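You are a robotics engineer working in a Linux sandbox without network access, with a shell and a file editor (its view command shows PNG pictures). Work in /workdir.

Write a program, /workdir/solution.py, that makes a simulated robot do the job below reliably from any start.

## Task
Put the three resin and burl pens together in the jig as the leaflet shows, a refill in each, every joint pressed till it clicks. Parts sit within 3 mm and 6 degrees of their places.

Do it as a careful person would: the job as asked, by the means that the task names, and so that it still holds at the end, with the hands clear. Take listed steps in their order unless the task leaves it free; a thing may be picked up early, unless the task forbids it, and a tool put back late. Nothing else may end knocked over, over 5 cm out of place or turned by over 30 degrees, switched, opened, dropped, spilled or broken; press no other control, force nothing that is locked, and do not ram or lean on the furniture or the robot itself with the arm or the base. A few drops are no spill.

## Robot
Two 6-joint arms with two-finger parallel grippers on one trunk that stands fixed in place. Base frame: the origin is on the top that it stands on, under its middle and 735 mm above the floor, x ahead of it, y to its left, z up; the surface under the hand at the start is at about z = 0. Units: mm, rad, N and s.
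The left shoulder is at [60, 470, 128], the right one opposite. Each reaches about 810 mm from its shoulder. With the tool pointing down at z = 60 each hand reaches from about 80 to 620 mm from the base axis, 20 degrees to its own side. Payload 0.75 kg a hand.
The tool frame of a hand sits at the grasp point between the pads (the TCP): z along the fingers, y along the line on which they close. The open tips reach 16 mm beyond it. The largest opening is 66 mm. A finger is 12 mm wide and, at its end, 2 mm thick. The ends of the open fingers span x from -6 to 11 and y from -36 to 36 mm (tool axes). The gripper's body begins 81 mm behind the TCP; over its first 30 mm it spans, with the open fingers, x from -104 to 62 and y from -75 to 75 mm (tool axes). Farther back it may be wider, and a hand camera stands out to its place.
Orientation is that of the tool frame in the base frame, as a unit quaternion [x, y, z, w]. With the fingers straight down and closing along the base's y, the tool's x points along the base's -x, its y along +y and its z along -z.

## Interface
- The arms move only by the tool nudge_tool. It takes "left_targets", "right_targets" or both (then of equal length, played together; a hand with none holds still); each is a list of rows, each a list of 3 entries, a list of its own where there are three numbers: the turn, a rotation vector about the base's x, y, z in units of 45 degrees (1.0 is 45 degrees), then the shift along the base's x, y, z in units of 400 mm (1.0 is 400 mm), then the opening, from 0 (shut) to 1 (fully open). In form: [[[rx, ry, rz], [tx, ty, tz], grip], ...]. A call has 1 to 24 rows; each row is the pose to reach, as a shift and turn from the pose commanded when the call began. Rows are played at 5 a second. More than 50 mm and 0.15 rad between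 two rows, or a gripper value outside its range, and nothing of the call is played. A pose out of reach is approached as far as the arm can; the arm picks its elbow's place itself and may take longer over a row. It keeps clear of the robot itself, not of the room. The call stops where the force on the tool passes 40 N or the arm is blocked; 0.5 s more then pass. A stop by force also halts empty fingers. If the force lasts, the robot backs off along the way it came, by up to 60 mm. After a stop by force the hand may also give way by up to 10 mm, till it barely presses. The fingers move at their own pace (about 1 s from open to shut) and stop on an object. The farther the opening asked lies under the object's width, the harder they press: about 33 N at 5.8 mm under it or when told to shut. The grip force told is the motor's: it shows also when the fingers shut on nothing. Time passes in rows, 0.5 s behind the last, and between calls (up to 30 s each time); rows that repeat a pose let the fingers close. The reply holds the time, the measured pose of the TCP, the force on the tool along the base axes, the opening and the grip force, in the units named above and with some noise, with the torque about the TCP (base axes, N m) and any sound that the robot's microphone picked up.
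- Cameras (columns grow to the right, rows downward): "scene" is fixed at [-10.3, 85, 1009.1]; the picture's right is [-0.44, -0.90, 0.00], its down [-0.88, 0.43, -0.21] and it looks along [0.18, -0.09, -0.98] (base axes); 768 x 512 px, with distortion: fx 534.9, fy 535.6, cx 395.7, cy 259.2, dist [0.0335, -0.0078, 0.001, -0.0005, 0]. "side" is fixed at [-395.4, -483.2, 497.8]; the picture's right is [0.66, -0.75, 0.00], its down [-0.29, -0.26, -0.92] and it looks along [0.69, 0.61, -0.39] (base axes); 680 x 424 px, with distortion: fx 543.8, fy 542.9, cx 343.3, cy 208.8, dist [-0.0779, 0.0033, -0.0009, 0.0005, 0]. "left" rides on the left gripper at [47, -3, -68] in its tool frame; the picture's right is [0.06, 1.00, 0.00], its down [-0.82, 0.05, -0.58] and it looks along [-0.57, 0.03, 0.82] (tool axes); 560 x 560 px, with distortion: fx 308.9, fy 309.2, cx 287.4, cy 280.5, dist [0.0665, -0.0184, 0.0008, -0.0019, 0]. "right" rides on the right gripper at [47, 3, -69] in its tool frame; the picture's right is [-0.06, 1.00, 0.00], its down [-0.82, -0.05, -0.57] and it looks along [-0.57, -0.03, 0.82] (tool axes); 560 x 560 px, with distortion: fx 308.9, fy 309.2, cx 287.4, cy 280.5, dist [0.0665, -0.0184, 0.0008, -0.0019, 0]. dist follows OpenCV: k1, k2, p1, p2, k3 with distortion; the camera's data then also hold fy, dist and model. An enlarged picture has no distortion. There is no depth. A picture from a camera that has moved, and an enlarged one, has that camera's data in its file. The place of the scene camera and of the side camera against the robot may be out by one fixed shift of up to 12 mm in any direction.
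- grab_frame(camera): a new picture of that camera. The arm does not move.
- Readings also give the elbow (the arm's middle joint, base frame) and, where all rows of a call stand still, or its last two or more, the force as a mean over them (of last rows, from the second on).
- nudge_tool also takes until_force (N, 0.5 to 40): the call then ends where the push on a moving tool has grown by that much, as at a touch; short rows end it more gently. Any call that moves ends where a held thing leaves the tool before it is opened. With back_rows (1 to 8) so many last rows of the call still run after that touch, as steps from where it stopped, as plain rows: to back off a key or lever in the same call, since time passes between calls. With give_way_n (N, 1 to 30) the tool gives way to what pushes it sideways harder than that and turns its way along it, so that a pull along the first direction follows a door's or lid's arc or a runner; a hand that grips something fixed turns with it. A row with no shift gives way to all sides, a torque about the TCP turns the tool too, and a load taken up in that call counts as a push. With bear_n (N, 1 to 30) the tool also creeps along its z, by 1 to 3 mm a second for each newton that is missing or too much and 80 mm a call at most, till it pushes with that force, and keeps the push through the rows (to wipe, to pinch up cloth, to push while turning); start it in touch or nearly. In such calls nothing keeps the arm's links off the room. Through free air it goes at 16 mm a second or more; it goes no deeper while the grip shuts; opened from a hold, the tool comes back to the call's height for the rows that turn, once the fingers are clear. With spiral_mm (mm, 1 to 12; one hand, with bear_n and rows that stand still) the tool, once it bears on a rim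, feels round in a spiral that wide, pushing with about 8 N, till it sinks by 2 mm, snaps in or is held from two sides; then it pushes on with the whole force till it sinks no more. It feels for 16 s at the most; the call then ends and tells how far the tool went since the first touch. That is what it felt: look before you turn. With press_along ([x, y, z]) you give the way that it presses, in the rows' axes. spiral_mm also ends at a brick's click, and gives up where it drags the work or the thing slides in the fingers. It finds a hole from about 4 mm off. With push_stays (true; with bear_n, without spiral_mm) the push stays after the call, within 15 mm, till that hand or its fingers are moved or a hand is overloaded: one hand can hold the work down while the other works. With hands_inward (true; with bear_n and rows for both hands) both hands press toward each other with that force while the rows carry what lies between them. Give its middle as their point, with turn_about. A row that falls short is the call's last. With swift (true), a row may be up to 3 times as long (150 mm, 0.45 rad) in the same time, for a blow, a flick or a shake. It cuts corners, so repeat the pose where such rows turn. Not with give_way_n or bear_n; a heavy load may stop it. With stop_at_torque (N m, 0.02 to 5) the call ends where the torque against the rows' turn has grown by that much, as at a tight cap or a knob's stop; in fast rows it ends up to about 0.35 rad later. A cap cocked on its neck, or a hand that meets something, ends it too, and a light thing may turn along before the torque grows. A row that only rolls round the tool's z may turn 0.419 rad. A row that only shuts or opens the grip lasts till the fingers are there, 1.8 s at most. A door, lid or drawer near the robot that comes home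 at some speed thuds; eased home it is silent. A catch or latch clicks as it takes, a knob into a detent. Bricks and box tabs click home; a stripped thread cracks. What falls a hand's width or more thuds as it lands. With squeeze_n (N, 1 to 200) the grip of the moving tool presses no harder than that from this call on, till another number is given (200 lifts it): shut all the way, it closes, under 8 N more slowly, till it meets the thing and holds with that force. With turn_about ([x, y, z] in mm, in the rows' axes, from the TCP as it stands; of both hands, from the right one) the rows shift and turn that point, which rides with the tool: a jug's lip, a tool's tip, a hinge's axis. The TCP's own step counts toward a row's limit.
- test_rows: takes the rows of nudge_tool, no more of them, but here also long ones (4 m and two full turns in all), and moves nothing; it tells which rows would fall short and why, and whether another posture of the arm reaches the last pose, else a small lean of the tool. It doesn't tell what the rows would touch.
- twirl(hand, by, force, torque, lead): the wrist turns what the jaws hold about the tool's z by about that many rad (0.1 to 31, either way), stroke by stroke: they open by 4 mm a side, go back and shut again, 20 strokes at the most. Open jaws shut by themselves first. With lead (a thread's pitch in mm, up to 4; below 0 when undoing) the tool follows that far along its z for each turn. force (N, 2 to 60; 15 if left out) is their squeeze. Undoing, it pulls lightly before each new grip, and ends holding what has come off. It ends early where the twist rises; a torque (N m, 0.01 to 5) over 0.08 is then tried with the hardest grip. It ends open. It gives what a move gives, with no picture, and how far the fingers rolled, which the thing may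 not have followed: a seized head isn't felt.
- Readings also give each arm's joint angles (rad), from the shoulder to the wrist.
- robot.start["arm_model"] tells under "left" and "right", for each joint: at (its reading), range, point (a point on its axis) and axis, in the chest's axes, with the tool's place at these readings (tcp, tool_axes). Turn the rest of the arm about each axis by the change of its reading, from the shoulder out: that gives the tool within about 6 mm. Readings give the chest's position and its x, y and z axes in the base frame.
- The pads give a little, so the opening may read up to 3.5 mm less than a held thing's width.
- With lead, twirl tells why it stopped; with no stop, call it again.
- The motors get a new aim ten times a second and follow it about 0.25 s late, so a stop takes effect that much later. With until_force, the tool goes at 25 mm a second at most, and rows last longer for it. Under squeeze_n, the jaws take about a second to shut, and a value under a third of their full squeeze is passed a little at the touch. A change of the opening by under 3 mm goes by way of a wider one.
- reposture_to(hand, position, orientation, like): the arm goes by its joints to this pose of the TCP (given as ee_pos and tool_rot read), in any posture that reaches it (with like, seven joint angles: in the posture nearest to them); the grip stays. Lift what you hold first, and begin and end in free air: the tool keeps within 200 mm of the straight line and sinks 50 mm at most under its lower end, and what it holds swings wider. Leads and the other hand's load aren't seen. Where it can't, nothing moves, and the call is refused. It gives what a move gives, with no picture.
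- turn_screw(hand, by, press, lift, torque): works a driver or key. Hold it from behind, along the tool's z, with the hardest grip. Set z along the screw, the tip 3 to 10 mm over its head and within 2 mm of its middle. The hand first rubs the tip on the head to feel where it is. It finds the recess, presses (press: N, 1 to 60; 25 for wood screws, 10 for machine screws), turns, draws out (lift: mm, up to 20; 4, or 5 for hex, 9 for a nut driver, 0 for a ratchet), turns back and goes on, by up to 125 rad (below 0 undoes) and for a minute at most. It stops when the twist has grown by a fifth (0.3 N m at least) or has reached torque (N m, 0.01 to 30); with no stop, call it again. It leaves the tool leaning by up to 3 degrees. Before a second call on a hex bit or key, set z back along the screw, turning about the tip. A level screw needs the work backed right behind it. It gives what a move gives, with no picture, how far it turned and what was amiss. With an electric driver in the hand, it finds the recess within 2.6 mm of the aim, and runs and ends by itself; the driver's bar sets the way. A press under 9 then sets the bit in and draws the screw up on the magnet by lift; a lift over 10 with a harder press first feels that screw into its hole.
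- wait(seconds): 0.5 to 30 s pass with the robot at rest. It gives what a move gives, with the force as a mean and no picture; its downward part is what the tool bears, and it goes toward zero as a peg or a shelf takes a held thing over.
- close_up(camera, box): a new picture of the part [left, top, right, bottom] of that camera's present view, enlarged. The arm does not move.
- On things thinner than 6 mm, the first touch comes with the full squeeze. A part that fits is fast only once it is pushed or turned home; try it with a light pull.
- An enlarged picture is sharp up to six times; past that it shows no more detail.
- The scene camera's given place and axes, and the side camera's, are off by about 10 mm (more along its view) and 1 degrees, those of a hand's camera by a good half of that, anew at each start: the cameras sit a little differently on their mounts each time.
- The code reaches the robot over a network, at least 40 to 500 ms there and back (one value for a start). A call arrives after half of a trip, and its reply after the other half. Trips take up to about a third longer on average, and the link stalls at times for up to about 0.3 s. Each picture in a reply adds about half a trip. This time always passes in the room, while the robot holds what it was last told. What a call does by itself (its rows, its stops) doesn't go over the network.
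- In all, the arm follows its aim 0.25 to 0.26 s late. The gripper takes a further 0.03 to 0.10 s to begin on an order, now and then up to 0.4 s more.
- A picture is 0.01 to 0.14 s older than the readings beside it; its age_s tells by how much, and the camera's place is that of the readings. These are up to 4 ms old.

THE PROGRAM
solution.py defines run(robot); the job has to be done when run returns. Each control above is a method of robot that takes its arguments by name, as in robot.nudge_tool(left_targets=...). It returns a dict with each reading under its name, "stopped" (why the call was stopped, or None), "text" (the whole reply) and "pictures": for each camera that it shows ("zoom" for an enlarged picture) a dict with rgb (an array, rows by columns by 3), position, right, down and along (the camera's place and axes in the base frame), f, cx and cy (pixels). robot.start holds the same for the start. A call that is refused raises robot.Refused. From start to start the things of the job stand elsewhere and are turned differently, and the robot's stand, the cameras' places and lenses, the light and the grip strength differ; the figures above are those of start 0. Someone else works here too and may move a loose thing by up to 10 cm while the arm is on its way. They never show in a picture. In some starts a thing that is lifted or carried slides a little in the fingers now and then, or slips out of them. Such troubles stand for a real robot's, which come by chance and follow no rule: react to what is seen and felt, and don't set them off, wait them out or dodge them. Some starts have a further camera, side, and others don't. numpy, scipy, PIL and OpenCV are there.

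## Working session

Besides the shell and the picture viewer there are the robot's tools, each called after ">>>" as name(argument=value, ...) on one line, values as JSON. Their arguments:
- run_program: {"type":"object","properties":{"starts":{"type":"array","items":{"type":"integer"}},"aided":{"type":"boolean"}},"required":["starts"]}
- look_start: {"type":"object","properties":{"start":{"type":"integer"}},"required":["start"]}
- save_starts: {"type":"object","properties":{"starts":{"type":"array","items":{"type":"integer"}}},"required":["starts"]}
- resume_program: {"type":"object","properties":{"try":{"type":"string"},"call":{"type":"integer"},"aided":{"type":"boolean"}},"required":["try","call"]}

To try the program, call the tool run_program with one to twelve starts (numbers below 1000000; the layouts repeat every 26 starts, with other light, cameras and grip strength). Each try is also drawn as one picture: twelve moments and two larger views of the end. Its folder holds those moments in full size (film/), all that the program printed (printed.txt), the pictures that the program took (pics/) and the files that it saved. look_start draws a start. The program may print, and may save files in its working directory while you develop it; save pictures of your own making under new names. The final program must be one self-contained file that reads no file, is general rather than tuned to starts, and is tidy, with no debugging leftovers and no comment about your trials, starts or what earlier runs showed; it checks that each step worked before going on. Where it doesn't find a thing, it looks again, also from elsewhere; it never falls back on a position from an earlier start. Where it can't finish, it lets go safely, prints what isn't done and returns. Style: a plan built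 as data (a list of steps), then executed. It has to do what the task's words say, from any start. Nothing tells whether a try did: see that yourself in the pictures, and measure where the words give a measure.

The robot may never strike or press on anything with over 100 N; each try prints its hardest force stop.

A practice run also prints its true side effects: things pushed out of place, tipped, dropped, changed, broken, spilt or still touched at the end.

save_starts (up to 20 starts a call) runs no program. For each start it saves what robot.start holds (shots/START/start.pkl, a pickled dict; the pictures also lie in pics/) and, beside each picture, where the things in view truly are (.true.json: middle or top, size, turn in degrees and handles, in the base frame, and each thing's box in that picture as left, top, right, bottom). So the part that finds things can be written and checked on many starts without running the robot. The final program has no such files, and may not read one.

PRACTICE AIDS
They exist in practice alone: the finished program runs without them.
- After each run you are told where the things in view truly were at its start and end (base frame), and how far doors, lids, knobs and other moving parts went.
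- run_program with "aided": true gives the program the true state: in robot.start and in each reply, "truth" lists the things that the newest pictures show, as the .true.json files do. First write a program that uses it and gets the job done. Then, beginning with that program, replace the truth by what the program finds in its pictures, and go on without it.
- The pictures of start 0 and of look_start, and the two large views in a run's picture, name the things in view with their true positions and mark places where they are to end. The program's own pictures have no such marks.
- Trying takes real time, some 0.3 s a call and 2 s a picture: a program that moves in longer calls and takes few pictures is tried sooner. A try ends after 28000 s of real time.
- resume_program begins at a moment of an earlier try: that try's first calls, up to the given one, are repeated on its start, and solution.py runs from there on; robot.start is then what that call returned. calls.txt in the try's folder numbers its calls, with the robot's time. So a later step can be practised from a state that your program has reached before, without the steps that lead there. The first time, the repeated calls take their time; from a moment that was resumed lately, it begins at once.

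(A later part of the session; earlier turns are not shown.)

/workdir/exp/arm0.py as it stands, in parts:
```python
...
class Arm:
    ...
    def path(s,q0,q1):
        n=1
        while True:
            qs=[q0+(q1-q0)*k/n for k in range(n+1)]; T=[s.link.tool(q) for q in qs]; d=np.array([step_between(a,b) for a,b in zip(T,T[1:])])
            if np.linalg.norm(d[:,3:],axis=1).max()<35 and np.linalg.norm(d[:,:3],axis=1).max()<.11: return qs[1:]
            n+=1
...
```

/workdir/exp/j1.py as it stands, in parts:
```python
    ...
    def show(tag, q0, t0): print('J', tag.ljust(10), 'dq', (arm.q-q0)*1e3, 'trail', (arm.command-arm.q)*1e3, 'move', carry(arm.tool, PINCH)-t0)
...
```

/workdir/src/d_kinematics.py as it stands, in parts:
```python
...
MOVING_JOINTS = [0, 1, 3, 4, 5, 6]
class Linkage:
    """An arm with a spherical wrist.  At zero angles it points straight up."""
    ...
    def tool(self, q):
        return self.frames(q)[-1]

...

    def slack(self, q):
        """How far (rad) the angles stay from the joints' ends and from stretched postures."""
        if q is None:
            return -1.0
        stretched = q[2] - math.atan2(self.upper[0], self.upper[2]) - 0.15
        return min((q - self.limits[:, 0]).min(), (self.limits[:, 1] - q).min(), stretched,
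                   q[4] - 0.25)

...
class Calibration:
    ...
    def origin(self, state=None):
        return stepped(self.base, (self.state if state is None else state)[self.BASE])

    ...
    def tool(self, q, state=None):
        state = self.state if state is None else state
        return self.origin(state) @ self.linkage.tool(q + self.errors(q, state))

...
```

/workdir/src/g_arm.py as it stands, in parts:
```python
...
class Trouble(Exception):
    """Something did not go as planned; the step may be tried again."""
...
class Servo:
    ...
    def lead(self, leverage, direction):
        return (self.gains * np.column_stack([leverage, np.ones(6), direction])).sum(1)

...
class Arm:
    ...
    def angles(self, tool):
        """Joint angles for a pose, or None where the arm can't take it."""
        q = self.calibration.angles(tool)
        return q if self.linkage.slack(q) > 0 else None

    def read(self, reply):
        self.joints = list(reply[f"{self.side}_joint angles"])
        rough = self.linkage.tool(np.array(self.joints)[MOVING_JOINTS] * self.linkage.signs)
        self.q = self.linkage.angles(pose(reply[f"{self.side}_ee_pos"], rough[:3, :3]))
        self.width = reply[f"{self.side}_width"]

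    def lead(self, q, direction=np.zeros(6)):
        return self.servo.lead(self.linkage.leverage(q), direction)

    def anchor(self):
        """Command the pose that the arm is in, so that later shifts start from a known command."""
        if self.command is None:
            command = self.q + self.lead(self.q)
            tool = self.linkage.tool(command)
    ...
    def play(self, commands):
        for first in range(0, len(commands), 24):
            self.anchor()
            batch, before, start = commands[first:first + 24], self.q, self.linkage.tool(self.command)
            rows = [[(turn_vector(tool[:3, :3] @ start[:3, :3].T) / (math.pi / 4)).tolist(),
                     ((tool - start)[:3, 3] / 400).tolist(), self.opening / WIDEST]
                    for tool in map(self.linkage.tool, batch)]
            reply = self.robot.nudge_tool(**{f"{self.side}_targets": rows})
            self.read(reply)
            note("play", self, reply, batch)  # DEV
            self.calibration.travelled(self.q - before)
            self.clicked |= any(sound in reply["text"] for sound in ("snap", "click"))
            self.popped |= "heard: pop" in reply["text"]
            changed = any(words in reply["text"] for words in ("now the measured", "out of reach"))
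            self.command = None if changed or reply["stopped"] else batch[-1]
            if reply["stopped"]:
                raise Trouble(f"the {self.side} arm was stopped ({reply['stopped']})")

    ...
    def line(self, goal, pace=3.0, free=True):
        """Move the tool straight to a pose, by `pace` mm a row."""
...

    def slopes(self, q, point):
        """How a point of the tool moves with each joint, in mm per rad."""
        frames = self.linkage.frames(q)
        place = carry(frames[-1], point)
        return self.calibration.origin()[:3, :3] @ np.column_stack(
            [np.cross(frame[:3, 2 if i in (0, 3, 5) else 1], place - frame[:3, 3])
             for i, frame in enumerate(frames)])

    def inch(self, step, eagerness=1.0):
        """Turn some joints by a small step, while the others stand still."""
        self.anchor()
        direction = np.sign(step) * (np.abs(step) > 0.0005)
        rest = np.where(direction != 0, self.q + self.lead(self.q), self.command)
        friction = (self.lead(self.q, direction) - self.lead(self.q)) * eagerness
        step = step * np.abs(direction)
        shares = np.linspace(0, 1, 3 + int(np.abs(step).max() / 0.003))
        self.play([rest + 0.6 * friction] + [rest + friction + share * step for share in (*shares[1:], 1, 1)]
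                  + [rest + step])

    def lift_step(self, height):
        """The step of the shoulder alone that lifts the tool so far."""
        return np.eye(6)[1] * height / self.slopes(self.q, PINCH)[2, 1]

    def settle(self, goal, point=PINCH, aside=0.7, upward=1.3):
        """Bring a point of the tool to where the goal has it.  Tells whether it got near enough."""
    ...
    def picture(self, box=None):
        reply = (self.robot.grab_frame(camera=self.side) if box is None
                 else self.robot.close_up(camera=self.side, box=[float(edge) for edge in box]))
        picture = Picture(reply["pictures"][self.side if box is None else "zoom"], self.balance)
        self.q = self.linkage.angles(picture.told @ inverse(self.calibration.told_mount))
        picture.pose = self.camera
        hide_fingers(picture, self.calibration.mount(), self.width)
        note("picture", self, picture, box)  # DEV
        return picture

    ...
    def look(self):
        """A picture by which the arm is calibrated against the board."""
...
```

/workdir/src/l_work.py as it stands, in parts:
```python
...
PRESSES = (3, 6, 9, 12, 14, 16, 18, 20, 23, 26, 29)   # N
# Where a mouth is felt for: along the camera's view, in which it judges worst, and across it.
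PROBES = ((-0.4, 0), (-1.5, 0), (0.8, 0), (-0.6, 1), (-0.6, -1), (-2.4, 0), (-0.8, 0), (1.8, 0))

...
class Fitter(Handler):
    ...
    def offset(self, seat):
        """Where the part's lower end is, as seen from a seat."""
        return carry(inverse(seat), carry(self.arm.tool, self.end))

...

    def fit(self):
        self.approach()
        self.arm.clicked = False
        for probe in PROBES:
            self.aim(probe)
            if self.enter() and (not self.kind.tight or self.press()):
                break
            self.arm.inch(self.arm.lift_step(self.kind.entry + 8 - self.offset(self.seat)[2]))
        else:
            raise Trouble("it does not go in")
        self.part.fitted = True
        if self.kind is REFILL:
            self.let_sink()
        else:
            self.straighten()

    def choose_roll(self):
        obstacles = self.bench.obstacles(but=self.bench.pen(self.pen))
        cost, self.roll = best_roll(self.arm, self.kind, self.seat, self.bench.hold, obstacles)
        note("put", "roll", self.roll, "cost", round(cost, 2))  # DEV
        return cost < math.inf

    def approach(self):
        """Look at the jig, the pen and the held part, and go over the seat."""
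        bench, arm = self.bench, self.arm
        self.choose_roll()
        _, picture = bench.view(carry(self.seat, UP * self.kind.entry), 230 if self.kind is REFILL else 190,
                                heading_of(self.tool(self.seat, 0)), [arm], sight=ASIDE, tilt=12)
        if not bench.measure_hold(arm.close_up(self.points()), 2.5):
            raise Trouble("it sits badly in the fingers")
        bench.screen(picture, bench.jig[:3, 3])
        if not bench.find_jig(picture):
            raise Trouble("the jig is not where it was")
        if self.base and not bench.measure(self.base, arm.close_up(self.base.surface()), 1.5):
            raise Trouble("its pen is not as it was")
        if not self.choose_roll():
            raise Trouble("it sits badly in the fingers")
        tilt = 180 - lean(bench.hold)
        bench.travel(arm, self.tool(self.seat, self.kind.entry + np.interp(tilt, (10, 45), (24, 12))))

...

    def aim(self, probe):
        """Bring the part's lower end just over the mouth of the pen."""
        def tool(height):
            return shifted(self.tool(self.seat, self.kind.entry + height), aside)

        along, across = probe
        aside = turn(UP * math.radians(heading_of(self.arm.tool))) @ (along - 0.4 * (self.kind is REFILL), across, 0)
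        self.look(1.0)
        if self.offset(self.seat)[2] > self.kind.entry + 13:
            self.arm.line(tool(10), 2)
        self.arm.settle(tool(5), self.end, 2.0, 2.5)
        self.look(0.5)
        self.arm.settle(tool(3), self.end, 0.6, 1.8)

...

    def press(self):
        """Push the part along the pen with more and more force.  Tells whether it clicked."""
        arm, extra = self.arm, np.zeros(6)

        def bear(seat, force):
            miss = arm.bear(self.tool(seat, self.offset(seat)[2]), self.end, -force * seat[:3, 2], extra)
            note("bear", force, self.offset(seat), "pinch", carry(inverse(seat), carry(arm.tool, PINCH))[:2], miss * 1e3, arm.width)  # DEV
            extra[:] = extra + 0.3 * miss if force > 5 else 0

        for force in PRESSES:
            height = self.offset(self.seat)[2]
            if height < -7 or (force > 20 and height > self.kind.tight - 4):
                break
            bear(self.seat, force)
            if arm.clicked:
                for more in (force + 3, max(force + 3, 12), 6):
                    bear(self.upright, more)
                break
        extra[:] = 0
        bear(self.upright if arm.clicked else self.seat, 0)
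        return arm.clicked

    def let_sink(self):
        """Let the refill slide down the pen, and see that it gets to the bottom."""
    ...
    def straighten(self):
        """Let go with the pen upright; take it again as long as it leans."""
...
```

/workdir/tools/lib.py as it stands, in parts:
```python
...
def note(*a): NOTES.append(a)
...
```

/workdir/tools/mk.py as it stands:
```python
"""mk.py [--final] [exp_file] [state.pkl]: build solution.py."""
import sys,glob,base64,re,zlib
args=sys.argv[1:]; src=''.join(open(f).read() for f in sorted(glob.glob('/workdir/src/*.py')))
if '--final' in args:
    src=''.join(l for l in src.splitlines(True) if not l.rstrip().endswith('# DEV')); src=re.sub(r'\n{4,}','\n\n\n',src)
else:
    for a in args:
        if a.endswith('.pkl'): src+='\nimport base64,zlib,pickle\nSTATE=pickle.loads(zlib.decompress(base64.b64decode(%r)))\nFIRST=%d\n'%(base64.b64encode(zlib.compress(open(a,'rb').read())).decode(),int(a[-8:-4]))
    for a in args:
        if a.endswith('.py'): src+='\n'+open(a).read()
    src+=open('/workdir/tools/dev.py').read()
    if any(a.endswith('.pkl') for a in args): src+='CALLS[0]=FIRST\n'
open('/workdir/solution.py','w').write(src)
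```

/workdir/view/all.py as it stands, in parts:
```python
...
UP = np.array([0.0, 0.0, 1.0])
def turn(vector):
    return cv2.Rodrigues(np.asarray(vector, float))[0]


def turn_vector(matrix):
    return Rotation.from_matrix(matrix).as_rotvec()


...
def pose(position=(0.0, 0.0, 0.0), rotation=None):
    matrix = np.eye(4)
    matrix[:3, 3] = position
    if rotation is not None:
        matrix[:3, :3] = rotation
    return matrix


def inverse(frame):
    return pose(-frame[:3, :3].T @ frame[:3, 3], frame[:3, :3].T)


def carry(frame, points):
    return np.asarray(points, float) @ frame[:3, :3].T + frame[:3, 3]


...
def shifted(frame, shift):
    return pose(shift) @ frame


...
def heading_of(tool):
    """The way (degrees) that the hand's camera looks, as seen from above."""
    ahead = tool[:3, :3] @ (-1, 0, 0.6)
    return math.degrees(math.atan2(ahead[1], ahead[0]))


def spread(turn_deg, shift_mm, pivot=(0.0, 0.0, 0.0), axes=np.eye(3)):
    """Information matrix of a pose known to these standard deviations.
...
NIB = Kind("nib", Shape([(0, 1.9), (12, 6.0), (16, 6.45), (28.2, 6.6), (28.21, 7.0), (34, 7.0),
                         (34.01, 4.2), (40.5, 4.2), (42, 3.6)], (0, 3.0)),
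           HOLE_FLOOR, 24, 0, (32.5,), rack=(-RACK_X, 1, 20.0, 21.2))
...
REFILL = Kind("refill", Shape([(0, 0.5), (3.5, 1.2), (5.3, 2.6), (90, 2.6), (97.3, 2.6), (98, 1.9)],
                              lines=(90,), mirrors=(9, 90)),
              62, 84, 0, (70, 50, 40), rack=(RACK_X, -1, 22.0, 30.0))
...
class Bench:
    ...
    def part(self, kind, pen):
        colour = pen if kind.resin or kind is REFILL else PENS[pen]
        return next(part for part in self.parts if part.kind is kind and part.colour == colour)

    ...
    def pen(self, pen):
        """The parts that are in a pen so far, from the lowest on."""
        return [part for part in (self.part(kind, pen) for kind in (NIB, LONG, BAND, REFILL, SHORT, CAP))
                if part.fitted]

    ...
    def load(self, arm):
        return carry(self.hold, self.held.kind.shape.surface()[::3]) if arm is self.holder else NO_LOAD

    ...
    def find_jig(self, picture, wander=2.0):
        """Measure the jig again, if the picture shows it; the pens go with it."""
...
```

```bash
cd /workdir && cat runs/033_start0/out.txt
```

```text
J lift       dq [  0.4  -3.   12.7   3.3 -14.6   0.7] trail [ -2.2 -25.5 -14.7  -2.3   4.5  -1.9] move [-0.4  1.5 -2.1]
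J wait       dq [-0.   0.2 -1.2  0.   2.9 -0.3] trail [ -2.1 -25.7 -13.5  -2.3   1.6  -1.5] move [-0.1 -0.4  0.1]
J wait       dq [ 0.   0.4 -1.3  0.   0.9 -0.3] trail [ -2.1 -26.1 -12.2  -2.3   0.7  -1.3] move [-0.   0.   0.2]
J wait       dq [-0.1 -0.2 -0.4  0.   0.5 -0.2] trail [ -2.1 -25.9 -11.8  -2.3   0.1  -1. ] move [-0.  -0.1  0.2]
J still2     dq [-0.2  0.2 -0.3  0.1  0.  -0.2] trail [ -1.9 -26.1 -11.5  -2.4   0.1  -0.8] move [ 0.1  0.  -0. ]
J still2     dq [ 0.   0.4 -1.3  0.   0.9 -0.3] trail [ -1.9 -26.5 -10.2  -2.4  -0.8  -0.5] move [-0.   0.   0.2]
J still2     dq [-0.1 -1.5  2.3  0.  -1.8  0.5] trail [ -1.8 -25.  -12.5  -2.4   1.   -1. ] move [ 0.  -0.1  0.1]
J still10    dq [-0.3  0.7 -3.3  0.1  2.4 -1. ] trail [ -1.6 -25.7  -9.2  -2.5  -1.4   0. ] move [ 0.1 -0.1  0.6]
J still10    dq [-0.1  0.  -1.1  0.   1.  -0.4] trail [ -1.5 -25.7  -8.1  -2.5  -2.4   0.4] move [-0.  -0.1  0.3]
J still10    dq [-0.1 -2.2  3.1  0.  -2.7  0.8] trail [ -1.4 -23.5 -11.2  -2.5   0.3  -0.4] move [ 0.  -0.1  0.3]
J wait       dq [ 0.   0.2 -0.7  0.   0.5 -2.1] trail [ -1.4 -23.7 -10.5  -2.5  -0.2   1.7] move [ 0.  -0.   0.1]
J wait       dq [-0.1 -0.2 -0.4  0.   0.5 -0.2] trail [ -1.4 -23.5 -10.1  -2.6  -0.7   2. ] move [-0.  -0.1  0.2]
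J lift       dq [-0.2  6.1 -4.9  0.1  3.6 -0.8] trail [ -1.1 -19.6  -5.2  -2.6  -4.3   2.7] move [ 0.3  0.5 -1.8]
J wait       dq [ 0.  -0.2  0.7 -0.  -0.5  0.1] trail [ -1.1 -19.4  -5.9  -2.6  -3.9   2.6] move [ 0.  -0.  -0.1]
J wait       dq [0. 0. 0. 0. 0. 0.] trail [ -1.1 -19.4  -5.9  -2.6  -3.9   2.6] move [0. 0. 0.]
J wait       dq [0. 0. 0. 0. 0. 0.] trail [ -1.1 -19.4  -5.9  -2.6  -3.9   2.6] move [0. 0. 0.]
J still2     dq [-0.2 -0.   0.4  0.1 -0.4 -0.1] trail [ -0.9 -19.3  -6.3  -2.7  -3.5   2.7] move [ 0.1  0.  -0.1]
J still2     dq [-0.1 -0.5  0.9  0.  -0.4  0.1] trail [ -0.9 -18.8  -7.2  -2.7  -3.1   2.6] move [-0.  -0.1  0. ]
J still2     dq [0. 0. 0. 0. 0. 0.] trail [ -0.9 -18.8  -7.2  -2.7  -3.1   2.6] move [0. 0. 0.]
J still10    dq [-0.1 -3.4  7.2  0.  -5.6  1.1] trail [ -0.8 -15.4 -14.4  -2.7   2.5   1.5] move [ 0.  -0.1 -0.3]
J still10    dq [ 0.5 -1.1  3.6 -2.2 -2.3  1.3] trail [ -1.4 -14.3 -18.   -0.5   4.8   0.2] move [ 0.1 -0.1 -0.4]
J still10    dq [ 0.1  0.2 -0.3 -0.   1.  -0.2] trail [ -1.5 -14.5 -17.8  -0.5   3.7   0.4] move [-0.1 -0.1 -0.1]
J wait       dq [0. 0. 0. 0. 0. 0.] trail [ -1.5 -14.5 -17.8  -0.5   3.7   0.4] move [0. 0. 0.]
J wait       dq [-0.1 -0.7  1.5  0.  -0.8  0.2] trail [ -1.4 -13.8 -19.3  -0.5   4.5   0.2] move [ 0.  -0.1 -0.1]
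J lift       dq [ -0.7  -0.7 -13.9   4.2  11.   -2.6] trail [ -0.8 -27.8  -5.4  -4.7  -6.5   2.8] move [-0.8 -0.7  4.2]
J wait       dq [ 0.5 -4.3  7.4 -2.2 -6.6  2.7] trail [ -1.3 -23.4 -12.8  -2.6   0.1   0.1] move [ 0.2 -0.1  0.3]
J wait       dq [ 0.   0.4 -1.3  0.   0.9 -0.3] trail [ -1.3 -23.8 -11.5  -2.6  -0.8   0.4] move [-0.   0.   0.2]
J wait       dq [ 0.2 -0.2  0.3 -0.1 -0.   0.2] trail [ -1.5 -23.7 -11.8  -2.5  -0.8   0.2] move [-0.1 -0.   0. ]
J still2     dq [ 0.   0.2 -0.7  0.   0.5 -0.1] trail [ -1.5 -23.9 -11.1  -2.5  -1.2   0.4] move [-0.   0.   0.1]
J still2     dq [ 0.   0.4 -1.3  0.   0.9 -0.3] trail [ -1.5 -24.2  -9.8  -2.5  -2.1   0.7] move [-0.   0.   0.2]
J still2     dq [-0.2  0.3 -0.9  0.1  0.5 -0.4] trail [ -1.3 -24.6  -8.8  -2.6  -2.6   1. ] move [0.1 0.  0.1]
J still10    dq [-0.7  0.7 -3.7  0.2  2.6 -1.6] trail [ -0.6 -25.3  -5.1  -2.8  -5.2   2.6] move [ 0.3 -0.2  0.7]
J still10    dq [-0.  -0.6  0.1  0.  -0.5  0.2] trail [ -0.6 -24.8  -5.2  -2.8  -4.7   2.4] move [0.  0.  0.3]
J still10    dq [ 0.2 -1.1  1.7 -0.1 -1.4  0.7] trail [ -0.8 -23.7  -6.9  -2.8  -3.3   1.8] move [-0.1  0.   0.1]
J wait       dq [-0.1 -0.3  0.2  0.   0.1 -0.1] trail [ -0.7 -23.3  -7.1  -2.8  -3.4   1.9] move [-0.  -0.1  0.1]
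J wait       dq [ 0.   0.2 -0.7  0.   0.5 -0.1] trail [ -0.7 -23.5  -6.4  -2.8  -3.8   2. ] move [-0.   0.   0.1]
```

```bash
cd /workdir && cat > /tmp/jit.py <<'E'
import pickle,glob,numpy as np,re,sys
np.set_printoptions(precision=1,suppress=True,linewidth=200)
def get(t,k): return np.array(eval([l for l in t.split('\n') if l.startswith(k)][0].split(':')[1]))
for run,lo,hi in (('033_start0',0,999),('032_start0',507,524)):
  L=[e for e in pickle.load(open(f'/workdir/runs/{run}/log.pkl','rb')) if e['kind']=='move' and lo<=e['call']<=hi]
  for e in L:
    j=get(e['text'],'right_joint'); p=get(e['text'],'right_ee_pos')
    print(e['call'],np.array2string(j,precision=3),'q-|j|',(np.abs(e['q'])-np.abs(j[[0,1,3,4,5,6]]))*1e3,p,get(e['text'],'right_elbow'))
E
python3 /tmp/jit.py
```

```text
627 [ 1.285  0.469  0.     0.784 -0.316  1.562  0.789] q-|j| [-0.2 -0.5  3.  -0.  -2.4  0.6] [270.4  25.6 282.1] [ 113. -289.  369.]
631 [ 1.285  0.469  0.     0.784 -0.316  1.564  0.789] q-|j| [-0.5  0.1 -0.2 -0.1 -0.  -0.4] [270.4  25.1 282.6] [ 113. -289.  369.]
632 [ 1.285  0.469  0.     0.784 -0.316  1.564  0.789] q-|j| [-0.5  0.4 -1.5 -0.1  0.9 -0.7] [270.4  25.1 282.8] [ 113. -289.  369.]
633 [ 1.285  0.468  0.     0.784 -0.316  1.564  0.789] q-|j| [-0.5 -0.   0.8 -0.2 -0.9 -0.2] [270.4  25.  282.9] [ 113. -289.  369.]
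634 [ 1.285  0.468  0.     0.784 -0.316  1.564  0.789] q-|j| [-0.8  0.7 -2.5 -0.3  1.5 -1.3] [270.5  24.9 283.5] [ 113. -289.  369.]
635 [ 1.285  0.468  0.     0.784 -0.316  1.564  0.789] q-|j| [-0.8  0.7 -3.6 -0.3  2.5 -1.6] [270.5  24.8 283.8] [ 113. -289.  369.]
636 [ 1.285  0.466  0.     0.784 -0.316  1.564  0.789] q-|j| [-0.9  0.5 -0.5 -0.3 -0.2 -0.8] [270.5  24.7 284.1] [ 113. -289.  369.]
639 [ 1.285  0.471  0.     0.782 -0.316  1.566  0.787] q-|j| [-1.2  1.6 -4.5 -0.4  2.4 -2. ] [270.8  25.2 282.6] [ 112.8 -289.   368. ]
643 [ 1.285  0.471  0.     0.782 -0.316  1.566  0.787] q-|j| [-1.4  1.4 -3.5 -0.4  1.5 -1.9] [270.9  25.2 282.4] [ 112.8 -289.   368. ]
644 [ 1.285  0.471  0.     0.782 -0.316  1.566  0.787] q-|j| [-1.5  0.9 -2.6 -0.5  1.2 -1.8] [270.9  25.1 282.4] [ 112.8 -289.   368. ]
645 [ 1.285  0.471  0.     0.782 -0.316  1.566  0.787] q-|j| [-1.5  0.9 -2.6 -0.5  1.2 -1.8] [270.9  25.1 282.4] [ 112.8 -289.   368. ]
646 [ 1.285  0.469  0.     0.784 -0.316  1.564  0.787] q-|j| [-1.5 -0.6  2.7 -0.5 -2.4 -0.7] [270.9  25.  282.1] [ 112.8 -289.   368. ]
647 [ 1.285  0.469  0.     0.784 -0.318  1.564  0.787] q-|j| [-1.  -1.7  6.3 -0.3 -4.7  0.6] [271.   24.9 281.7] [ 113.  -288.9  368.8]
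648 [ 1.285  0.469  0.     0.785 -0.318  1.564  0.787] q-|j| [-0.8 -1.5  5.1 -0.3 -3.7  0.4] [270.9  24.8 281.6] [ 113.  -288.9  368.8]
651 [ 1.285  0.466  0.     0.78  -0.314  1.569  0.787] q-|j| [-1.6  0.2 -2.3 -0.5  1.5 -2.1] [270.2  23.9 285.7] [ 113.  -290.1  369.1]
655 [ 1.285  0.464  0.     0.778 -0.316  1.569  0.787] q-|j| [-0.8 -1.7  5.4 -0.3 -3.7  0.4] [270.2  23.8 286.3] [ 113.1 -290.1  370.2]
656 [ 1.285  0.464  0.     0.778 -0.316  1.569  0.787] q-|j| [-0.8 -1.4  4.  -0.3 -2.8  0.1] [270.2  23.8 286.5] [ 113.1 -290.1  370.2]
657 [ 1.285  0.464  0.     0.778 -0.316  1.569  0.787] q-|j| [-1.  -1.   3.1 -0.3 -2.3 -0.3] [270.3  23.8 286.6] [ 113.1 -290.1  370.2]
658 [ 1.285  0.464  0.     0.778 -0.316  1.569  0.787] q-|j| [-1.8 -0.3 -0.6 -0.6  0.3 -1.8] [270.6  23.6 287.3] [ 113.1 -290.1  370.2]
659 [ 1.285  0.464  0.     0.777 -0.316  1.569  0.787] q-|j| [-1.8 -0.8  0.5 -0.6 -0.2 -1.7] [270.6  23.6 287.6] [ 113.1 -290.1  370.2]
660 [ 1.285  0.463  0.     0.777 -0.316  1.569  0.787] q-|j| [-1.6 -0.9  2.2 -0.5 -1.7 -1. ] [270.5  23.6 287.7] [ 113.1 -290.1  370.2]
507 [ 1.173  0.506  0.     0.927  0.009  1.47  -0.042] q-|j| [-0.7  0.1  1.4  0.2 -1.4  0.7] [268.6  30.2 208.3] [ 137.1 -287.9  361. ]
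508 [ 1.173  0.506  0.     0.927  0.009  1.475 -0.042] q-|j| [-1.1  0.   1.   0.3 -1.   1.1] [268.4  29.2 208.2] [ 137.1 -288.   362.1]
510 [ 1.173  0.508  0.     0.925  0.009  1.48  -0.042] q-|j| [-1.1 -0.1  1.1  0.3 -1.   1.1] [268.2  28.7 207.6] [ 137.1 -287.9  360.9]
511 [ 1.173  0.508  0.     0.923  0.009  1.484 -0.042] q-|j| [-1.1  0.6 -0.1  0.3 -0.5  1.1] [268.1  28.4 208.1] [ 136.9 -287.   361.1]
512 [ 1.173  0.511  0.     0.932  0.007  1.475 -0.042] q-|j| [-0.3  0.8 -2.3  0.1  1.5  0.3] [268.3  28.9 204.4] [ 136.9 -287.   361.1]
513 [ 1.173  0.51   0.     0.925  0.012  1.471 -0.042] q-|j| [-0.7 -0.5  2.3  0.2 -1.8  0.8] [268.2  30.7 206.8] [ 136.9 -287.   361.1]
514 [ 1.173  0.51   0.     0.927  0.012  1.473 -0.042] q-|j| [-0.7 -0.7  2.   0.2 -1.3  0.7] [267.9  30.  206.2] [ 136.9 -287.   361.1]
515 [ 1.173  0.51   0.     0.935  0.012  1.477 -0.042] q-|j| [-1.   1.1 -1.4  0.2  0.3  1. ] [267.4  28.4 203.4] [ 136.9 -287.   361.1]
516 [ 1.173  0.51   0.     0.932  0.009  1.466 -0.042] q-|j| [-0.5  1.3 -2.8  0.1  1.4  0.4] [268.7  30.7 205.2] [ 136.9 -287.   361.1]
517 [ 1.173  0.51   0.     0.934  0.012  1.475 -0.042] q-|j| [-0.8  1.9 -6.   0.2  4.1  0.7] [267.5  29.  204.8] [ 136.9 -287.   361.1]
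518 [ 1.173  0.511  0.     0.929  0.012  1.48  -0.042] q-|j| [-0.4  0.5 -0.8  0.1  0.3  0.4] [267.2  28.8 204.9] [ 136.9 -287.   361.1]
519 [ 1.171  0.513  0.     0.932  0.01   1.48  -0.042] q-|j| [ 0.2  1.7 -2.2 -0.   0.5 -0.2] [268.3  28.3 202.6] [ 138.  -286.1  360.1]
520 [ 1.171  0.513  0.     0.925  0.014  1.473 -0.042] q-|j| [-0.6  0.7 -1.2  0.1  0.5  0.6] [268.8  30.5 205.5] [ 137.9 -286.9  359.9]
521 [ 1.171  0.522  0.     0.937  0.014  1.47  -0.042] q-|j| [-0.3  0.3  0.3  0.1 -0.7  0.4] [268.4  29.9 196.4] [ 138. -285.  358.]
522 [ 1.171  0.524  0.     0.932  0.012  1.471 -0.042] q-|j| [ 0.1 -0.9 -0.8 -0.   1.6 -0.2] [268.7  30.2 197.9] [ 138.1 -284.   358. ]
523 [ 1.171  0.525  0.     0.932  0.012  1.477 -0.042] q-|j| [-0.2  1.3 -2.3  0.   1.1  0.1] [268.6  29.6 196.5] [ 139.1 -284.2  358.3]
524 [ 1.171  0.503  0.     0.927  0.009  1.473 -0.04 ] q-|j| [ 0.5  1.6 -4.5 -0.1  3.  -0.5] [268.8  29.4 210.8] [ 137.1 -288.9  362. ]
```

```bash
cd /workdir && cat > /tmp/jit.py <<'E'
import sys; sys.path.insert(0,'/workdir/tools')
from lib import *
def get(t,k): return np.array(eval([l for l in t.split('\n') if l.startswith(k)][0].split(':')[1]))
for run,s in (('028_start2',2),('032_start0',0),('027_start0',0)):
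  st=pickle.load(open(f'/workdir/shots/{s}/start.pkl','rb')); LK={h:Linkage(st['arm_model'][h],st['chest position']) for h in('left','right')}
  L=[e for e in pickle.load(open(f'/workdir/runs/{run}/log.pkl','rb')) if e['kind']=='move']
  for h in LK:
    R=[];Q=[];Ro=[]
    for e in L:
      if e['hand']!=h: continue
      q=get(e['text'],h+'_joint')[MOVING_JOINTS]*LK[h].signs; T=LK[h].tool(q); r=get(e['text'],h+'_ee_pos')-T[:3,3]
      Ro.append(turn_vector(Rotation.from_quat(get(e['text'],h+'_tool_rot')).as_matrix()@T[:3,:3].T)*1e3)
      R.append(turn([0,0,-q[0]])@r)
    R=np.array(R)
    if len(R)>10: print(run,h,len(R),'mean',R.mean(0),'sd',R.std(0),'lag1',[np.corrcoef(R[1:,k],R[:-1,k])[0,1].round(2) for k in range(3)],'rot',np.mean(Ro,0),np.std(Ro,0))
E
python3 /tmp/jit.py; sed -n 60,133p src/d_kinematics.py
```

```text
028_start2 left 153 mean [-0.02  0.05 -0.01] sd [0.22 0.33 0.39] lag1 [np.float64(0.08), np.float64(0.39), np.float64(0.14)] rot [-0.67 -0.03  0.91] [1.24 0.96 1.12]
028_start2 right 123 mean [0.08 0.07 0.02] sd [0.22 0.27 0.33] lag1 [np.float64(0.15), np.float64(0.31), np.float64(0.4)] rot [ 0.83 -0.17 -0.63] [1.25 1.15 0.96]
032_start0 right 164 mean [ 0.05 -0.02 -0.06] sd [0.19 0.4  0.39] lag1 [np.float64(0.16), np.float64(0.69), np.float64(0.31)] rot [ 0.73 -0.26 -0.78] [1.24 0.99 1.29]
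027_start0 left 281 mean [0.07 0.02 0.02] sd [0.22 0.33 0.34] lag1 [np.float64(0.14), np.float64(0.39), np.float64(0.18)] rot [-0.61 -0.33  0.81] [1.17 1.06 1.25]
027_start0 right 45 mean [ 0.11 -0.06 -0.  ] sd [0.23 0.19 0.25] lag1 [np.float64(0.09), np.float64(0.12), np.float64(-0.2)] rot [ 0.28 -0.9  -0.94] [1.18 1.05 1.17]
        stretched = q[2] - math.atan2(self.upper[0], self.upper[2]) - 0.15
        return min((q - self.limits[:, 0]).min(), (self.limits[:, 1] - q).min(), stretched,
                   q[4] - 0.25)

    def leverage(self, q):
        """Gravity's moment about each joint, in units of the hand's weight times a metre."""
        frames = self.frames(q)
        elbow, wrist, tip = (frames[i][:3, 3] for i in (2, 3, 5))
        masses = ((0.6 * elbow + 0.4 * self.shoulder, 0.9, 1), ((elbow + wrist) / 2, 0.8, 2),
                  ((wrist + tip) / 2, 1.0, 5))
        moments = np.zeros(6)
        for i, frame in enumerate(frames):
            axis = frame[:3, 2 if i in (0, 3, 5) else 1]
            for place, weight, last_joint in masses:
                if i <= last_joint:
                    arm = place - frame[:3, 3]
                    moments[i] += weight * (arm[0] * axis[1] - arm[1] * axis[0]) / 1000
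        return moments


class Calibration:
    """Kalman estimate of where an arm's tool and camera truly are, given its motor angles."""

    JOINTS, SAG, MOUNT, BASE = slice(0, 6), slice(6, 12), slice(12, 18), slice(18, 24)
    SIGMA = np.r_[[0.04] * 6, [0.015] * 6, [0.012] * 3, 5, 5, 10, 0.002, 0.002, 0.02, 20.0, 20.0, 2.0]
    STEPS = SIGMA * 1e-3

    def __init__(self, linkage, base, mount):
        self.linkage, self.base, self.told_mount = linkage, base, mount
        self.state = np.zeros(24)
        self.covariance = np.diag(self.SIGMA ** 2)

    def mount(self, state=None):
        return stepped(self.told_mount, (self.state if state is None else state)[self.MOUNT])

    def origin(self, state=None):
        return stepped(self.base, (self.state if state is None else state)[self.BASE])

    def errors(self, q, state):
        return state[self.JOINTS] + state[self.SAG] * self.linkage.leverage(q)

    def tool(self, q, state=None):
        state = self.state if state is None else state
        return self.origin(state) @ self.linkage.tool(q + self.errors(q, state))

    def camera(self, q, state=None):
        return self.tool(q, state) @ self.mount(state)

    def angles(self, tool):
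        """The motor angles that truly put the tool there, or None."""
        q = self.linkage.angles(inverse(self.origin()) @ tool)
        return None if q is None else q - self.errors(q, self.state)

    def travelled(self, angles):
        """Let the estimate age as the joints turn."""
        self.covariance[self.JOINTS, self.JOINTS] += np.diag(2e-8 + 3e-6 * np.abs(angles))

    def predict(self, model):
        """A pose that depends on the state, its slopes, and the information matrix of it."""
        now = model(self.state)
        slopes = np.column_stack([step_between(now, model(self.state + step))
                                  for step in np.diag(self.STEPS)]) / self.STEPS
        floor = np.linalg.inv(spread(0.03, 0.05))
        return now, slopes, np.linalg.inv(slopes @ self.covariance @ slopes.T + floor)

    def correct(self, model, match):
        """Take in a match that began from `predict(model)`."""
        now, slopes, trust = self.predict(model)
        gain = self.covariance @ slopes.T @ trust
        self.state = self.state + gain @ step_between(now, match.pose)
        narrowed = np.linalg.inv(trust) - np.linalg.inv(trust + match.information)
        self.covariance = self.covariance - gain @ narrowed @ gain.T
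```

```bash
cd /workdir && grep -h "bear\|dip\|snap" runs/027_start0/out.txt runs/028_start[02]/out.txt | awk '/dip/{printf "\n%s ", $NF} /bear/{s=$0; sub(/\].*/,"",s); n=split(s,a,/[ \[]+/); printf "%s:%s ", $2, a[n]} /snap/{printf "* "}' | cut -c1-120
```

```text
15.5] 
15.9] 
16.4] 
7.6] 3:4.2 6:2.9 * 9:-0.4 18:-0.9 18: 6:-0.8 0:-0.5 
8.6] 
7.3] 3:4.4 6:3.6 * 9:-0.1 18:-0.5 18:-0.6 6:-0.5 0:-0.1 
6.5] 3:0.4 * 6:-1.6 18:-2.7 18:-3.6 6:-3.4 0:-3.4 
6.9] 3:-0.4 * 6:-1.7 18:-2.7 18:-4.4 6:-4.6 0:-4.5 
8.4] 3:-2.1 6:-13.9 9:-22.1 12: 14: 16:-43.6 18: 20:-44.3 23:-44.4 26: 29:-66.8 0:-66.4 
8.5] 3:0.8 6:-9.1 9:-20.7 12:-33.1 14: 16: 18:-68.4 20:-69.8 23:-70.7 26:-71.2 29:-71.3 0:-71.1 
7.4] 3:-0.5 6:-9.3 9:-21.1 12:-34.4 14: 16:-60.9 18:-71.9 20:-71.8 23:-71.9 26:-71.9 29:-71.6 0:-71.6 
6.1] 3: 6:-27.8 9:-41.3 12:-53.5 14:-64.1 16:-64.6 18:-64.7 20:-64.7 23:-64.9 26:-64.9 29:-65.1 0:-63.9 
15.5] 
16.2] 
18.6] 
5.8] 3:3.9 6:1.8 * 9:0.6 12:-0.2 12:-0.2 6:-0.2 0:0.2 
6.8] 3:4.1 6:3.4 * 9:-0.6 12:-0.3 12:-0.3 6:-0.2 0:1.2 
7.1] 3:4.9 6:3.6 * 9:0.2 12:0.4 12:0.4 6:0.4 0:0.7 
3.9] * 3:-1.4 6:-1.4 12:-1.6 6:-1.8 0:-1.5 
5.1] * 3:-1.2 6: 12:-1.2 6:-1.2 0:-1.1 
3.5] * 3:-1.3 6:-0.7 12:-1.2 6:-1.1 0:-0.5 
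85.5] 
85.2] 
] 
14.8] 
14.1] 
13.5] 
7.8] 3:4.7 6:3.3 9:1.1 * 12:-0.6 15:-0.5 15:-0.5 6:-0.5 0:-0.3 
6.8] 3:4.6 6:3.2 9: * 12:-0.6 15:-0.9 15:-0.9 6:-0.9 0:-0.8 
6.4] 3:5.2 6:3.7 9:3.3 * 12:-0.2 15:-0.8 15:-0.7 6:-0.8 0:-0.6 
7.2] 3:6.5 6:6.5 * 9:-1.1 12: 12: 6: 0:-0.9 
6.6] 3:6.4 * 6: 9:-1.2 12:-1.3 6:-1.3 0:-1.2 
```

```bash
cd /workdir && python3 - <<'E'
import sys; sys.path.insert(0,'tools'); from ed import *
sub('src/g_arm.py','''        self.joints = list(reply[f"{self.side}_joint angles"])
        rough = self.linkage.tool(np.array(self.joints)[MOVING_JOINTS] * self.linkage.signs)
        self.q = self.linkage.angles(pose(reply[f"{self.side}_ee_pos"], rough[:3, :3]))
''','''        """Take the joint angles from a reply, refined by the finer reading of the tool's place."""
        self.joints = list(reply[f"{self.side}_joint angles"])
        q = np.array(self.joints)[MOVING_JOINTS] * self.linkage.signs
        slopes = 6e-4 * self.linkage.slopes(q, (0, 0, 0))
        miss = reply[f"{self.side}_ee_pos"] - self.linkage.tool(q)[:3, 3]
        self.q = q + 6e-4 * slopes.T @ np.linalg.solve(slopes @ slopes.T + 0.12 ** 2 * np.eye(3), miss)
''','''        self.q = self.linkage.angles(picture.told @ inverse(self.calibration.told_mount))
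''','''        self.read(reply)
''')
cut('src/g_arm.py','    def slopes(self, q, point):','    def inch(','''    def slopes(self, q, point):
        return self.calibration.origin()[:3, :3] @ self.linkage.slopes(q, point)

''')
sub('src/d_kinematics.py','''    def slack(self, q):''','''    def slopes(self, q, point):
        """How a point of the tool moves with each joint, in mm per rad."""
        frames = self.frames(q)
        place = carry(frames[-1], point)
        return np.column_stack([np.cross(frame[:3, 2 if i in (0, 3, 5) else 1], place - frame[:3, 3])
                                for i, frame in enumerate(frames)])

    def slack(self, q):''','spread(0.03, 0.05)','spread(0.05, 0.1)')
cut('src/l_work.py','    def fit(self):','    def choose_roll(self):','''    def fit(self):
        self.approach()
        self.arm.clicked = False
        for mouth in sorted({self.kind.entry, self.kind.tight} - {0}, reverse=True):
            for probe in PROBES:
                self.aim(mouth, probe)
                if self.press() if mouth == self.kind.tight else self.enter():
                    break
                self.raise_to(mouth + 5)
            else:
                raise Trouble("it does not go in")
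        self.part.fitted = True
        if self.kind is REFILL:
            self.let_sink()
        else:
            self.straighten()

    def raise_to(self, height):
        for _ in range(3):
            if self.offset(self.seat)[2] < height - 2:
                self.arm.inch(self.arm.lift_step(height + 1 - self.offset(self.seat)[2]))

''')
cut('src/l_work.py','    def aim(self, probe):','    def press(self):','''    def aim(self, mouth, probe):
        """Bring the part's lower end just over a mouth of the pen."""
        def tool(height):
            return shifted(self.tool(self.seat, mouth + height), aside)

        along, across = probe
        aside = turn(UP * math.radians(heading_of(self.arm.tool))) @ (along - 0.7 * (self.kind is REFILL), across, 0)
        self.look(1.0)
        if self.offset(self.seat)[2] > mouth + 13:
            self.arm.line(tool(10), 2)
        if self.offset(self.seat)[2] > mouth + 7:
            self.arm.settle(tool(5), self.end, 2.0, 2.5)
            self.look(0.5)
        self.arm.settle(tool(3.5), self.end, 0.7, 2.2)

    def sink(self, mouth, depth):
        """Lower the part into a mouth in steps too short to push hard.  Returns how deep it got."""
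        def deep():
            return mouth - self.offset(self.seat)[2]

        stalls = 0
        while deep() < depth and stalls < (3 if deep() > 2 else 2 if deep() < -1 else 1):
            before = max(deep(), 0)
            self.arm.inch(self.arm.lift_step(deep() - min(before + 7, depth + 4) - 2 * stalls))
            note("dip", self.offset(self.seat) - UP * mouth)  # DEV
            stalls = stalls + 1 if deep() < before + 1.5 else 0
        return deep()

    def enter(self):
        """Lower the part where it goes without force.  Tells whether it went in."""
        arm, kind = self.arm, self.kind
        depth = 20 if kind is REFILL else 6
        if self.sink(kind.entry, depth) < 0.7 * depth:
            return False
        if kind is NIB:
            arm.line(self.tool(self.upright, 2), 2, free=False)
            arm.settle(self.tool(self.upright, 2), self.end, 1.0, 1.8)
            arm.inch(arm.lift_step(-1 - self.offset(self.seat)[2]))
        return True

''')
sub('src/l_work.py','''        for force in PRESSES:
            height = self.offset(self.seat)[2]
            if height < -7 or (force > 20 and height > self.kind.tight - 4):
''','''        if self.sink(self.kind.tight, 0.1) < -2.5:
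            return False
        for force in PRESSES:
            height = self.offset(self.seat)[2]
            if height < -7 or (force > 12 and height > self.kind.tight - 3):
''','PROBES = ((-0.4, 0), (-1.5, 0), (0.8, 0), (-0.6, 1), (-0.6, -1), (-2.4, 0), (-0.8, 0), (1.8, 0))',
'PROBES = ((0, 0), (1, 0), (-1, 0), (0, 0), (0, 1), (0, -1), (2, 0), (-2, 0))',
'''        if not bench.find_jig(picture):
''','''        if not bench.find_jig(picture) and not self.base:
''')
E
python3 tools/mk.py runs/032_start0/state_0623.pkl
```

```text
(no output)
```

>>> resume_program(try="032_start0", call=623)

```text
start 0: the program ran to its end; ended at 1133 s after 2 calls; force stops 0; side effects: pn cap teal is still touched; picture: runs/034_start0/film.png
truly, at the start (base frame, mm): gold nib middle [217.0, 185.0, 41.0], turned -90.0 degrees; ink refill middle [363.0, -136.0, 71.0], turned -90.0 degrees; silver nib middle [217.0, 237.0, 41.0], turned -90.0 degrees; ink refill middle [364.0, -188.0, 71.0], turned -90.0 degrees; black nib middle [217.0, 289.0, 41.0], turned -90.0 degrees; ink refill middle [364.0, -239.0, 71.0], turned -90.0 degrees; long teal barrel middle [118.0, 171.0, 29.0], turned -33.0 degrees; gold band middle [363.0, 289.0, 38.0], turned -90.0 degrees; short teal barrel middle [410.0, -177.0, 39.0], turned 100.0 degrees; gold clip cap middle [215.0, -187.0, 46.0], turned -90.0 degrees; long red barrel middle [422.0, 290.0, 47.0], turned 25.0 degrees; silver band middle [363.0, 185.0, 38.0], turned -90.0 degrees; short red barrel middle [279.0, -313.0, 21.0], turned 137.0 degrees; silver clip cap middle [215.0, -239.0, 46.0], turned -90.0 degrees; long purple barrel middle [167.0, 58.0, 29.0], turned -35.0 degrees; black band middle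 [363.0, 237.0, 38.0], turned -90.0 degrees
truly, at the end (base frame, mm): gold nib middle [271.0, 87.0, 49.0], turned -97.0 degrees; ink refill middle [271.0, 87.0, 111.0], turned -30.0 degrees; silver nib middle [271.0, 25.0, 49.0], turned -101.0 degrees; ink refill middle [271.0, 25.0, 111.0], turned -93.0 degrees; black nib middle [271.0, -37.0, 49.0], turned -118.0 degrees; ink refill middle [271.0, -37.0, 111.0], turned -71.0 degrees; long teal barrel middle [271.0, 87.0, 91.0], turned -27.0 degrees; gold band middle [271.0, 87.0, 129.0], turned -128.0 degrees; short teal barrel middle [271.0, 87.0, 152.0], turned 139.0 degrees; gold clip cap middle [270.0, 18.0, 256.0], turned -88.0 degrees; long red barrel middle [271.0, 25.0, 91.0], turned -15.0 degrees; silver band middle [271.0, 25.0, 129.0], turned -117.0 degrees; short red barrel middle [271.0, 25.0, 152.0], turned -86.0 degrees; silver clip cap middle [215.0, -239.0, 46.0], turned -90.0 degrees; long purple barrel middle [271.0, -37.0, 91.0], turned -53.0 degrees; black band middle [271.0, -37.0, 129.0], turned -115.0 degrees
Traceback (most recent call last):
KeyError: 'right_joint angles'
```

```bash
cd /workdir && grep -v "  look" runs/034_start0/out.txt | cut -c1-150 | awk '/settle/{n++; next} {if(n) printf "   (%d settles)\n", n; n=0; print}'
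```

```text
== checkpoint 623 gold clip cap cpu 1
   put roll 0 cost 0.38
Traceback (most recent call last):
  File "solution.py", line 2095, in run
    try: _run(Counted(robot))
         ~~~~^^^^^^^^^^^^^^^^
  File "solution.py", line 2020, in run
    return work(thaw(STATE, robot, {}))  # DEV
  File "solution.py", line 2006, in work
    Fitter(bench, pen).fit()
    ~~~~~~~~~~~~~~~~~~~~~~^^
  File "solution.py", line 1833, in fit
    self.approach()
    ~~~~~~~~~~~~~^^
  File "solution.py", line 1864, in approach
    _, picture = bench.view(carry(self.seat, UP * self.kind.entry), 230 if self.kind is REFILL else 190,
                 ~~~~~~~~~~^^^^^^^^^^^^^^^^^^^^^^^^^^^^^^^^^^^^^^^^^^^^^^^^^^^^^^^^^^^^^^^^^^^^^^^^^^^^^
  File "solution.py", line 1375, in view
    return arm, arm.look()
                ~~~~~~~~^^
  File "solution.py", line 1017, in look
    picture = self.picture()
  File "solution.py", line 985, in picture
    self.read(reply)
    ~~~~~~~~~^^^^^^^
  File "solution.py", line 844, in read
    self.joints = list(reply[f"{self.side}_joint angles"])
                       ~~~~~^^^^^^^^^^^^^^^^^^^^^^^^^^^^^
KeyError: 'right_joint angles'
```

```bash
cd /workdir && python3 - <<'E'
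import sys; sys.path.insert(0,'tools'); from ed import *
cut('src/g_arm.py','    def read(self, reply):','    def lead(self, q, direction=','''    def read(self, reply):
        self.joints = list(reply[f"{self.side}_joint angles"])
        self.width = reply[f"{self.side}_width"]
        self.refine(reply[f"{self.side}_ee_pos"])

    def refine(self, position):
        """Refine the coarse readings of the joints by the finer one of the tool's place."""
        q = np.array(self.joints)[MOVING_JOINTS] * self.linkage.signs
        slopes = self.linkage.slopes(q, (0, 0, 0))
        miss = position - self.linkage.tool(q)[:3, 3]
        self.q = q + slopes.T @ np.linalg.solve(slopes @ slopes.T + 200 ** 2 * np.eye(3), miss)

''')
sub('src/g_arm.py','''        self.read(reply)
        picture.pose''','''        self.refine((picture.told @ inverse(self.calibration.told_mount))[:3, 3])
        picture.pose''')
E
cat > /tmp/show.sh <<'E'
#!/bin/bash
# show.sh RUNPREFIX : condensed log
grep -v "  look" /workdir/runs/$1*/out.txt -h | cut -c1-${W:-150} | awk '/settle/{n++; next} {if(n) printf "   (%d settles)\n", n; n=0; print}'
E
chmod +x /tmp/show.sh; cp /tmp/show.sh tools/show.sh; python3 tools/mk.py runs/032_start0/state_0623.pkl
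```

```text
(no output)
```

>>> resume_program(try="032_start0", call=623)

```text
start 0: the program ran to its end; ended at 1325 s after 127 calls; force stops 0; side effects: pn cap teal is still touched; picture: runs/035_start0/film.png
truly, at the start (base frame, mm): gold nib middle [217.0, 185.0, 41.0], turned -90.0 degrees; ink refill middle [363.0, -136.0, 71.0], turned -90.0 degrees; silver nib middle [217.0, 237.0, 41.0], turned -90.0 degrees; ink refill middle [364.0, -188.0, 71.0], turned -90.0 degrees; black nib middle [217.0, 289.0, 41.0], turned -90.0 degrees; ink refill middle [364.0, -239.0, 71.0], turned -90.0 degrees; long teal barrel middle [118.0, 171.0, 29.0], turned -33.0 degrees; gold band middle [363.0, 289.0, 38.0], turned -90.0 degrees; short teal barrel middle [410.0, -177.0, 39.0], turned 100.0 degrees; gold clip cap middle [215.0, -187.0, 46.0], turned -90.0 degrees; long red barrel middle [422.0, 290.0, 47.0], turned 25.0 degrees; silver band middle [363.0, 185.0, 38.0], turned -90.0 degrees; short red barrel middle [279.0, -313.0, 21.0], turned 137.0 degrees; silver clip cap middle [215.0, -239.0, 46.0], turned -90.0 degrees; long purple barrel middle [167.0, 58.0, 29.0], turned -35.0 degrees; black band middle [363.0, 237.0, 38.0], turned -90.0 degrees
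truly, at the end (base frame, mm): gold nib middle [271.0, 87.0, 49.0], turned -98.0 degrees; silver nib middle [271.0, 25.0, 49.0], turned -101.0 degrees; black nib middle [271.0, -37.0, 49.0], turned -118.0 degrees; long teal barrel middle [271.0, 87.0, 91.0], turned -27.0 degrees; gold band middle [271.0, 86.0, 129.0], turned -128.0 degrees; short teal barrel middle [270.0, 86.0, 152.0], turned 138.0 degrees; gold clip cap middle [267.0, 88.0, 173.0], turned -87.0 degrees; long red barrel middle [271.0, 25.0, 91.0], turned -15.0 degrees; silver band middle [271.0, 25.0, 129.0], turned -117.0 degrees; short red barrel middle [271.0, 25.0, 152.0], turned -86.0 degrees; silver clip cap middle [215.0, -239.0, 46.0], turned -90.0 degrees; long purple barrel middle [271.0, -37.0, 91.0], turned -53.0 degrees; black band middle [271.0, -37.0, 129.0], turned -115.0 degrees; short purple barrel middle [271.0, -37.0, 152.0], turned -97.0 degrees; black clip cap middle [215.0, -135.0, 46.0], turned -90.0 degrees; pen jig middle [265.0, 25.0, 35.0], turned -90.0 degrees
TROUBLE gold clip cap it does not go in
```

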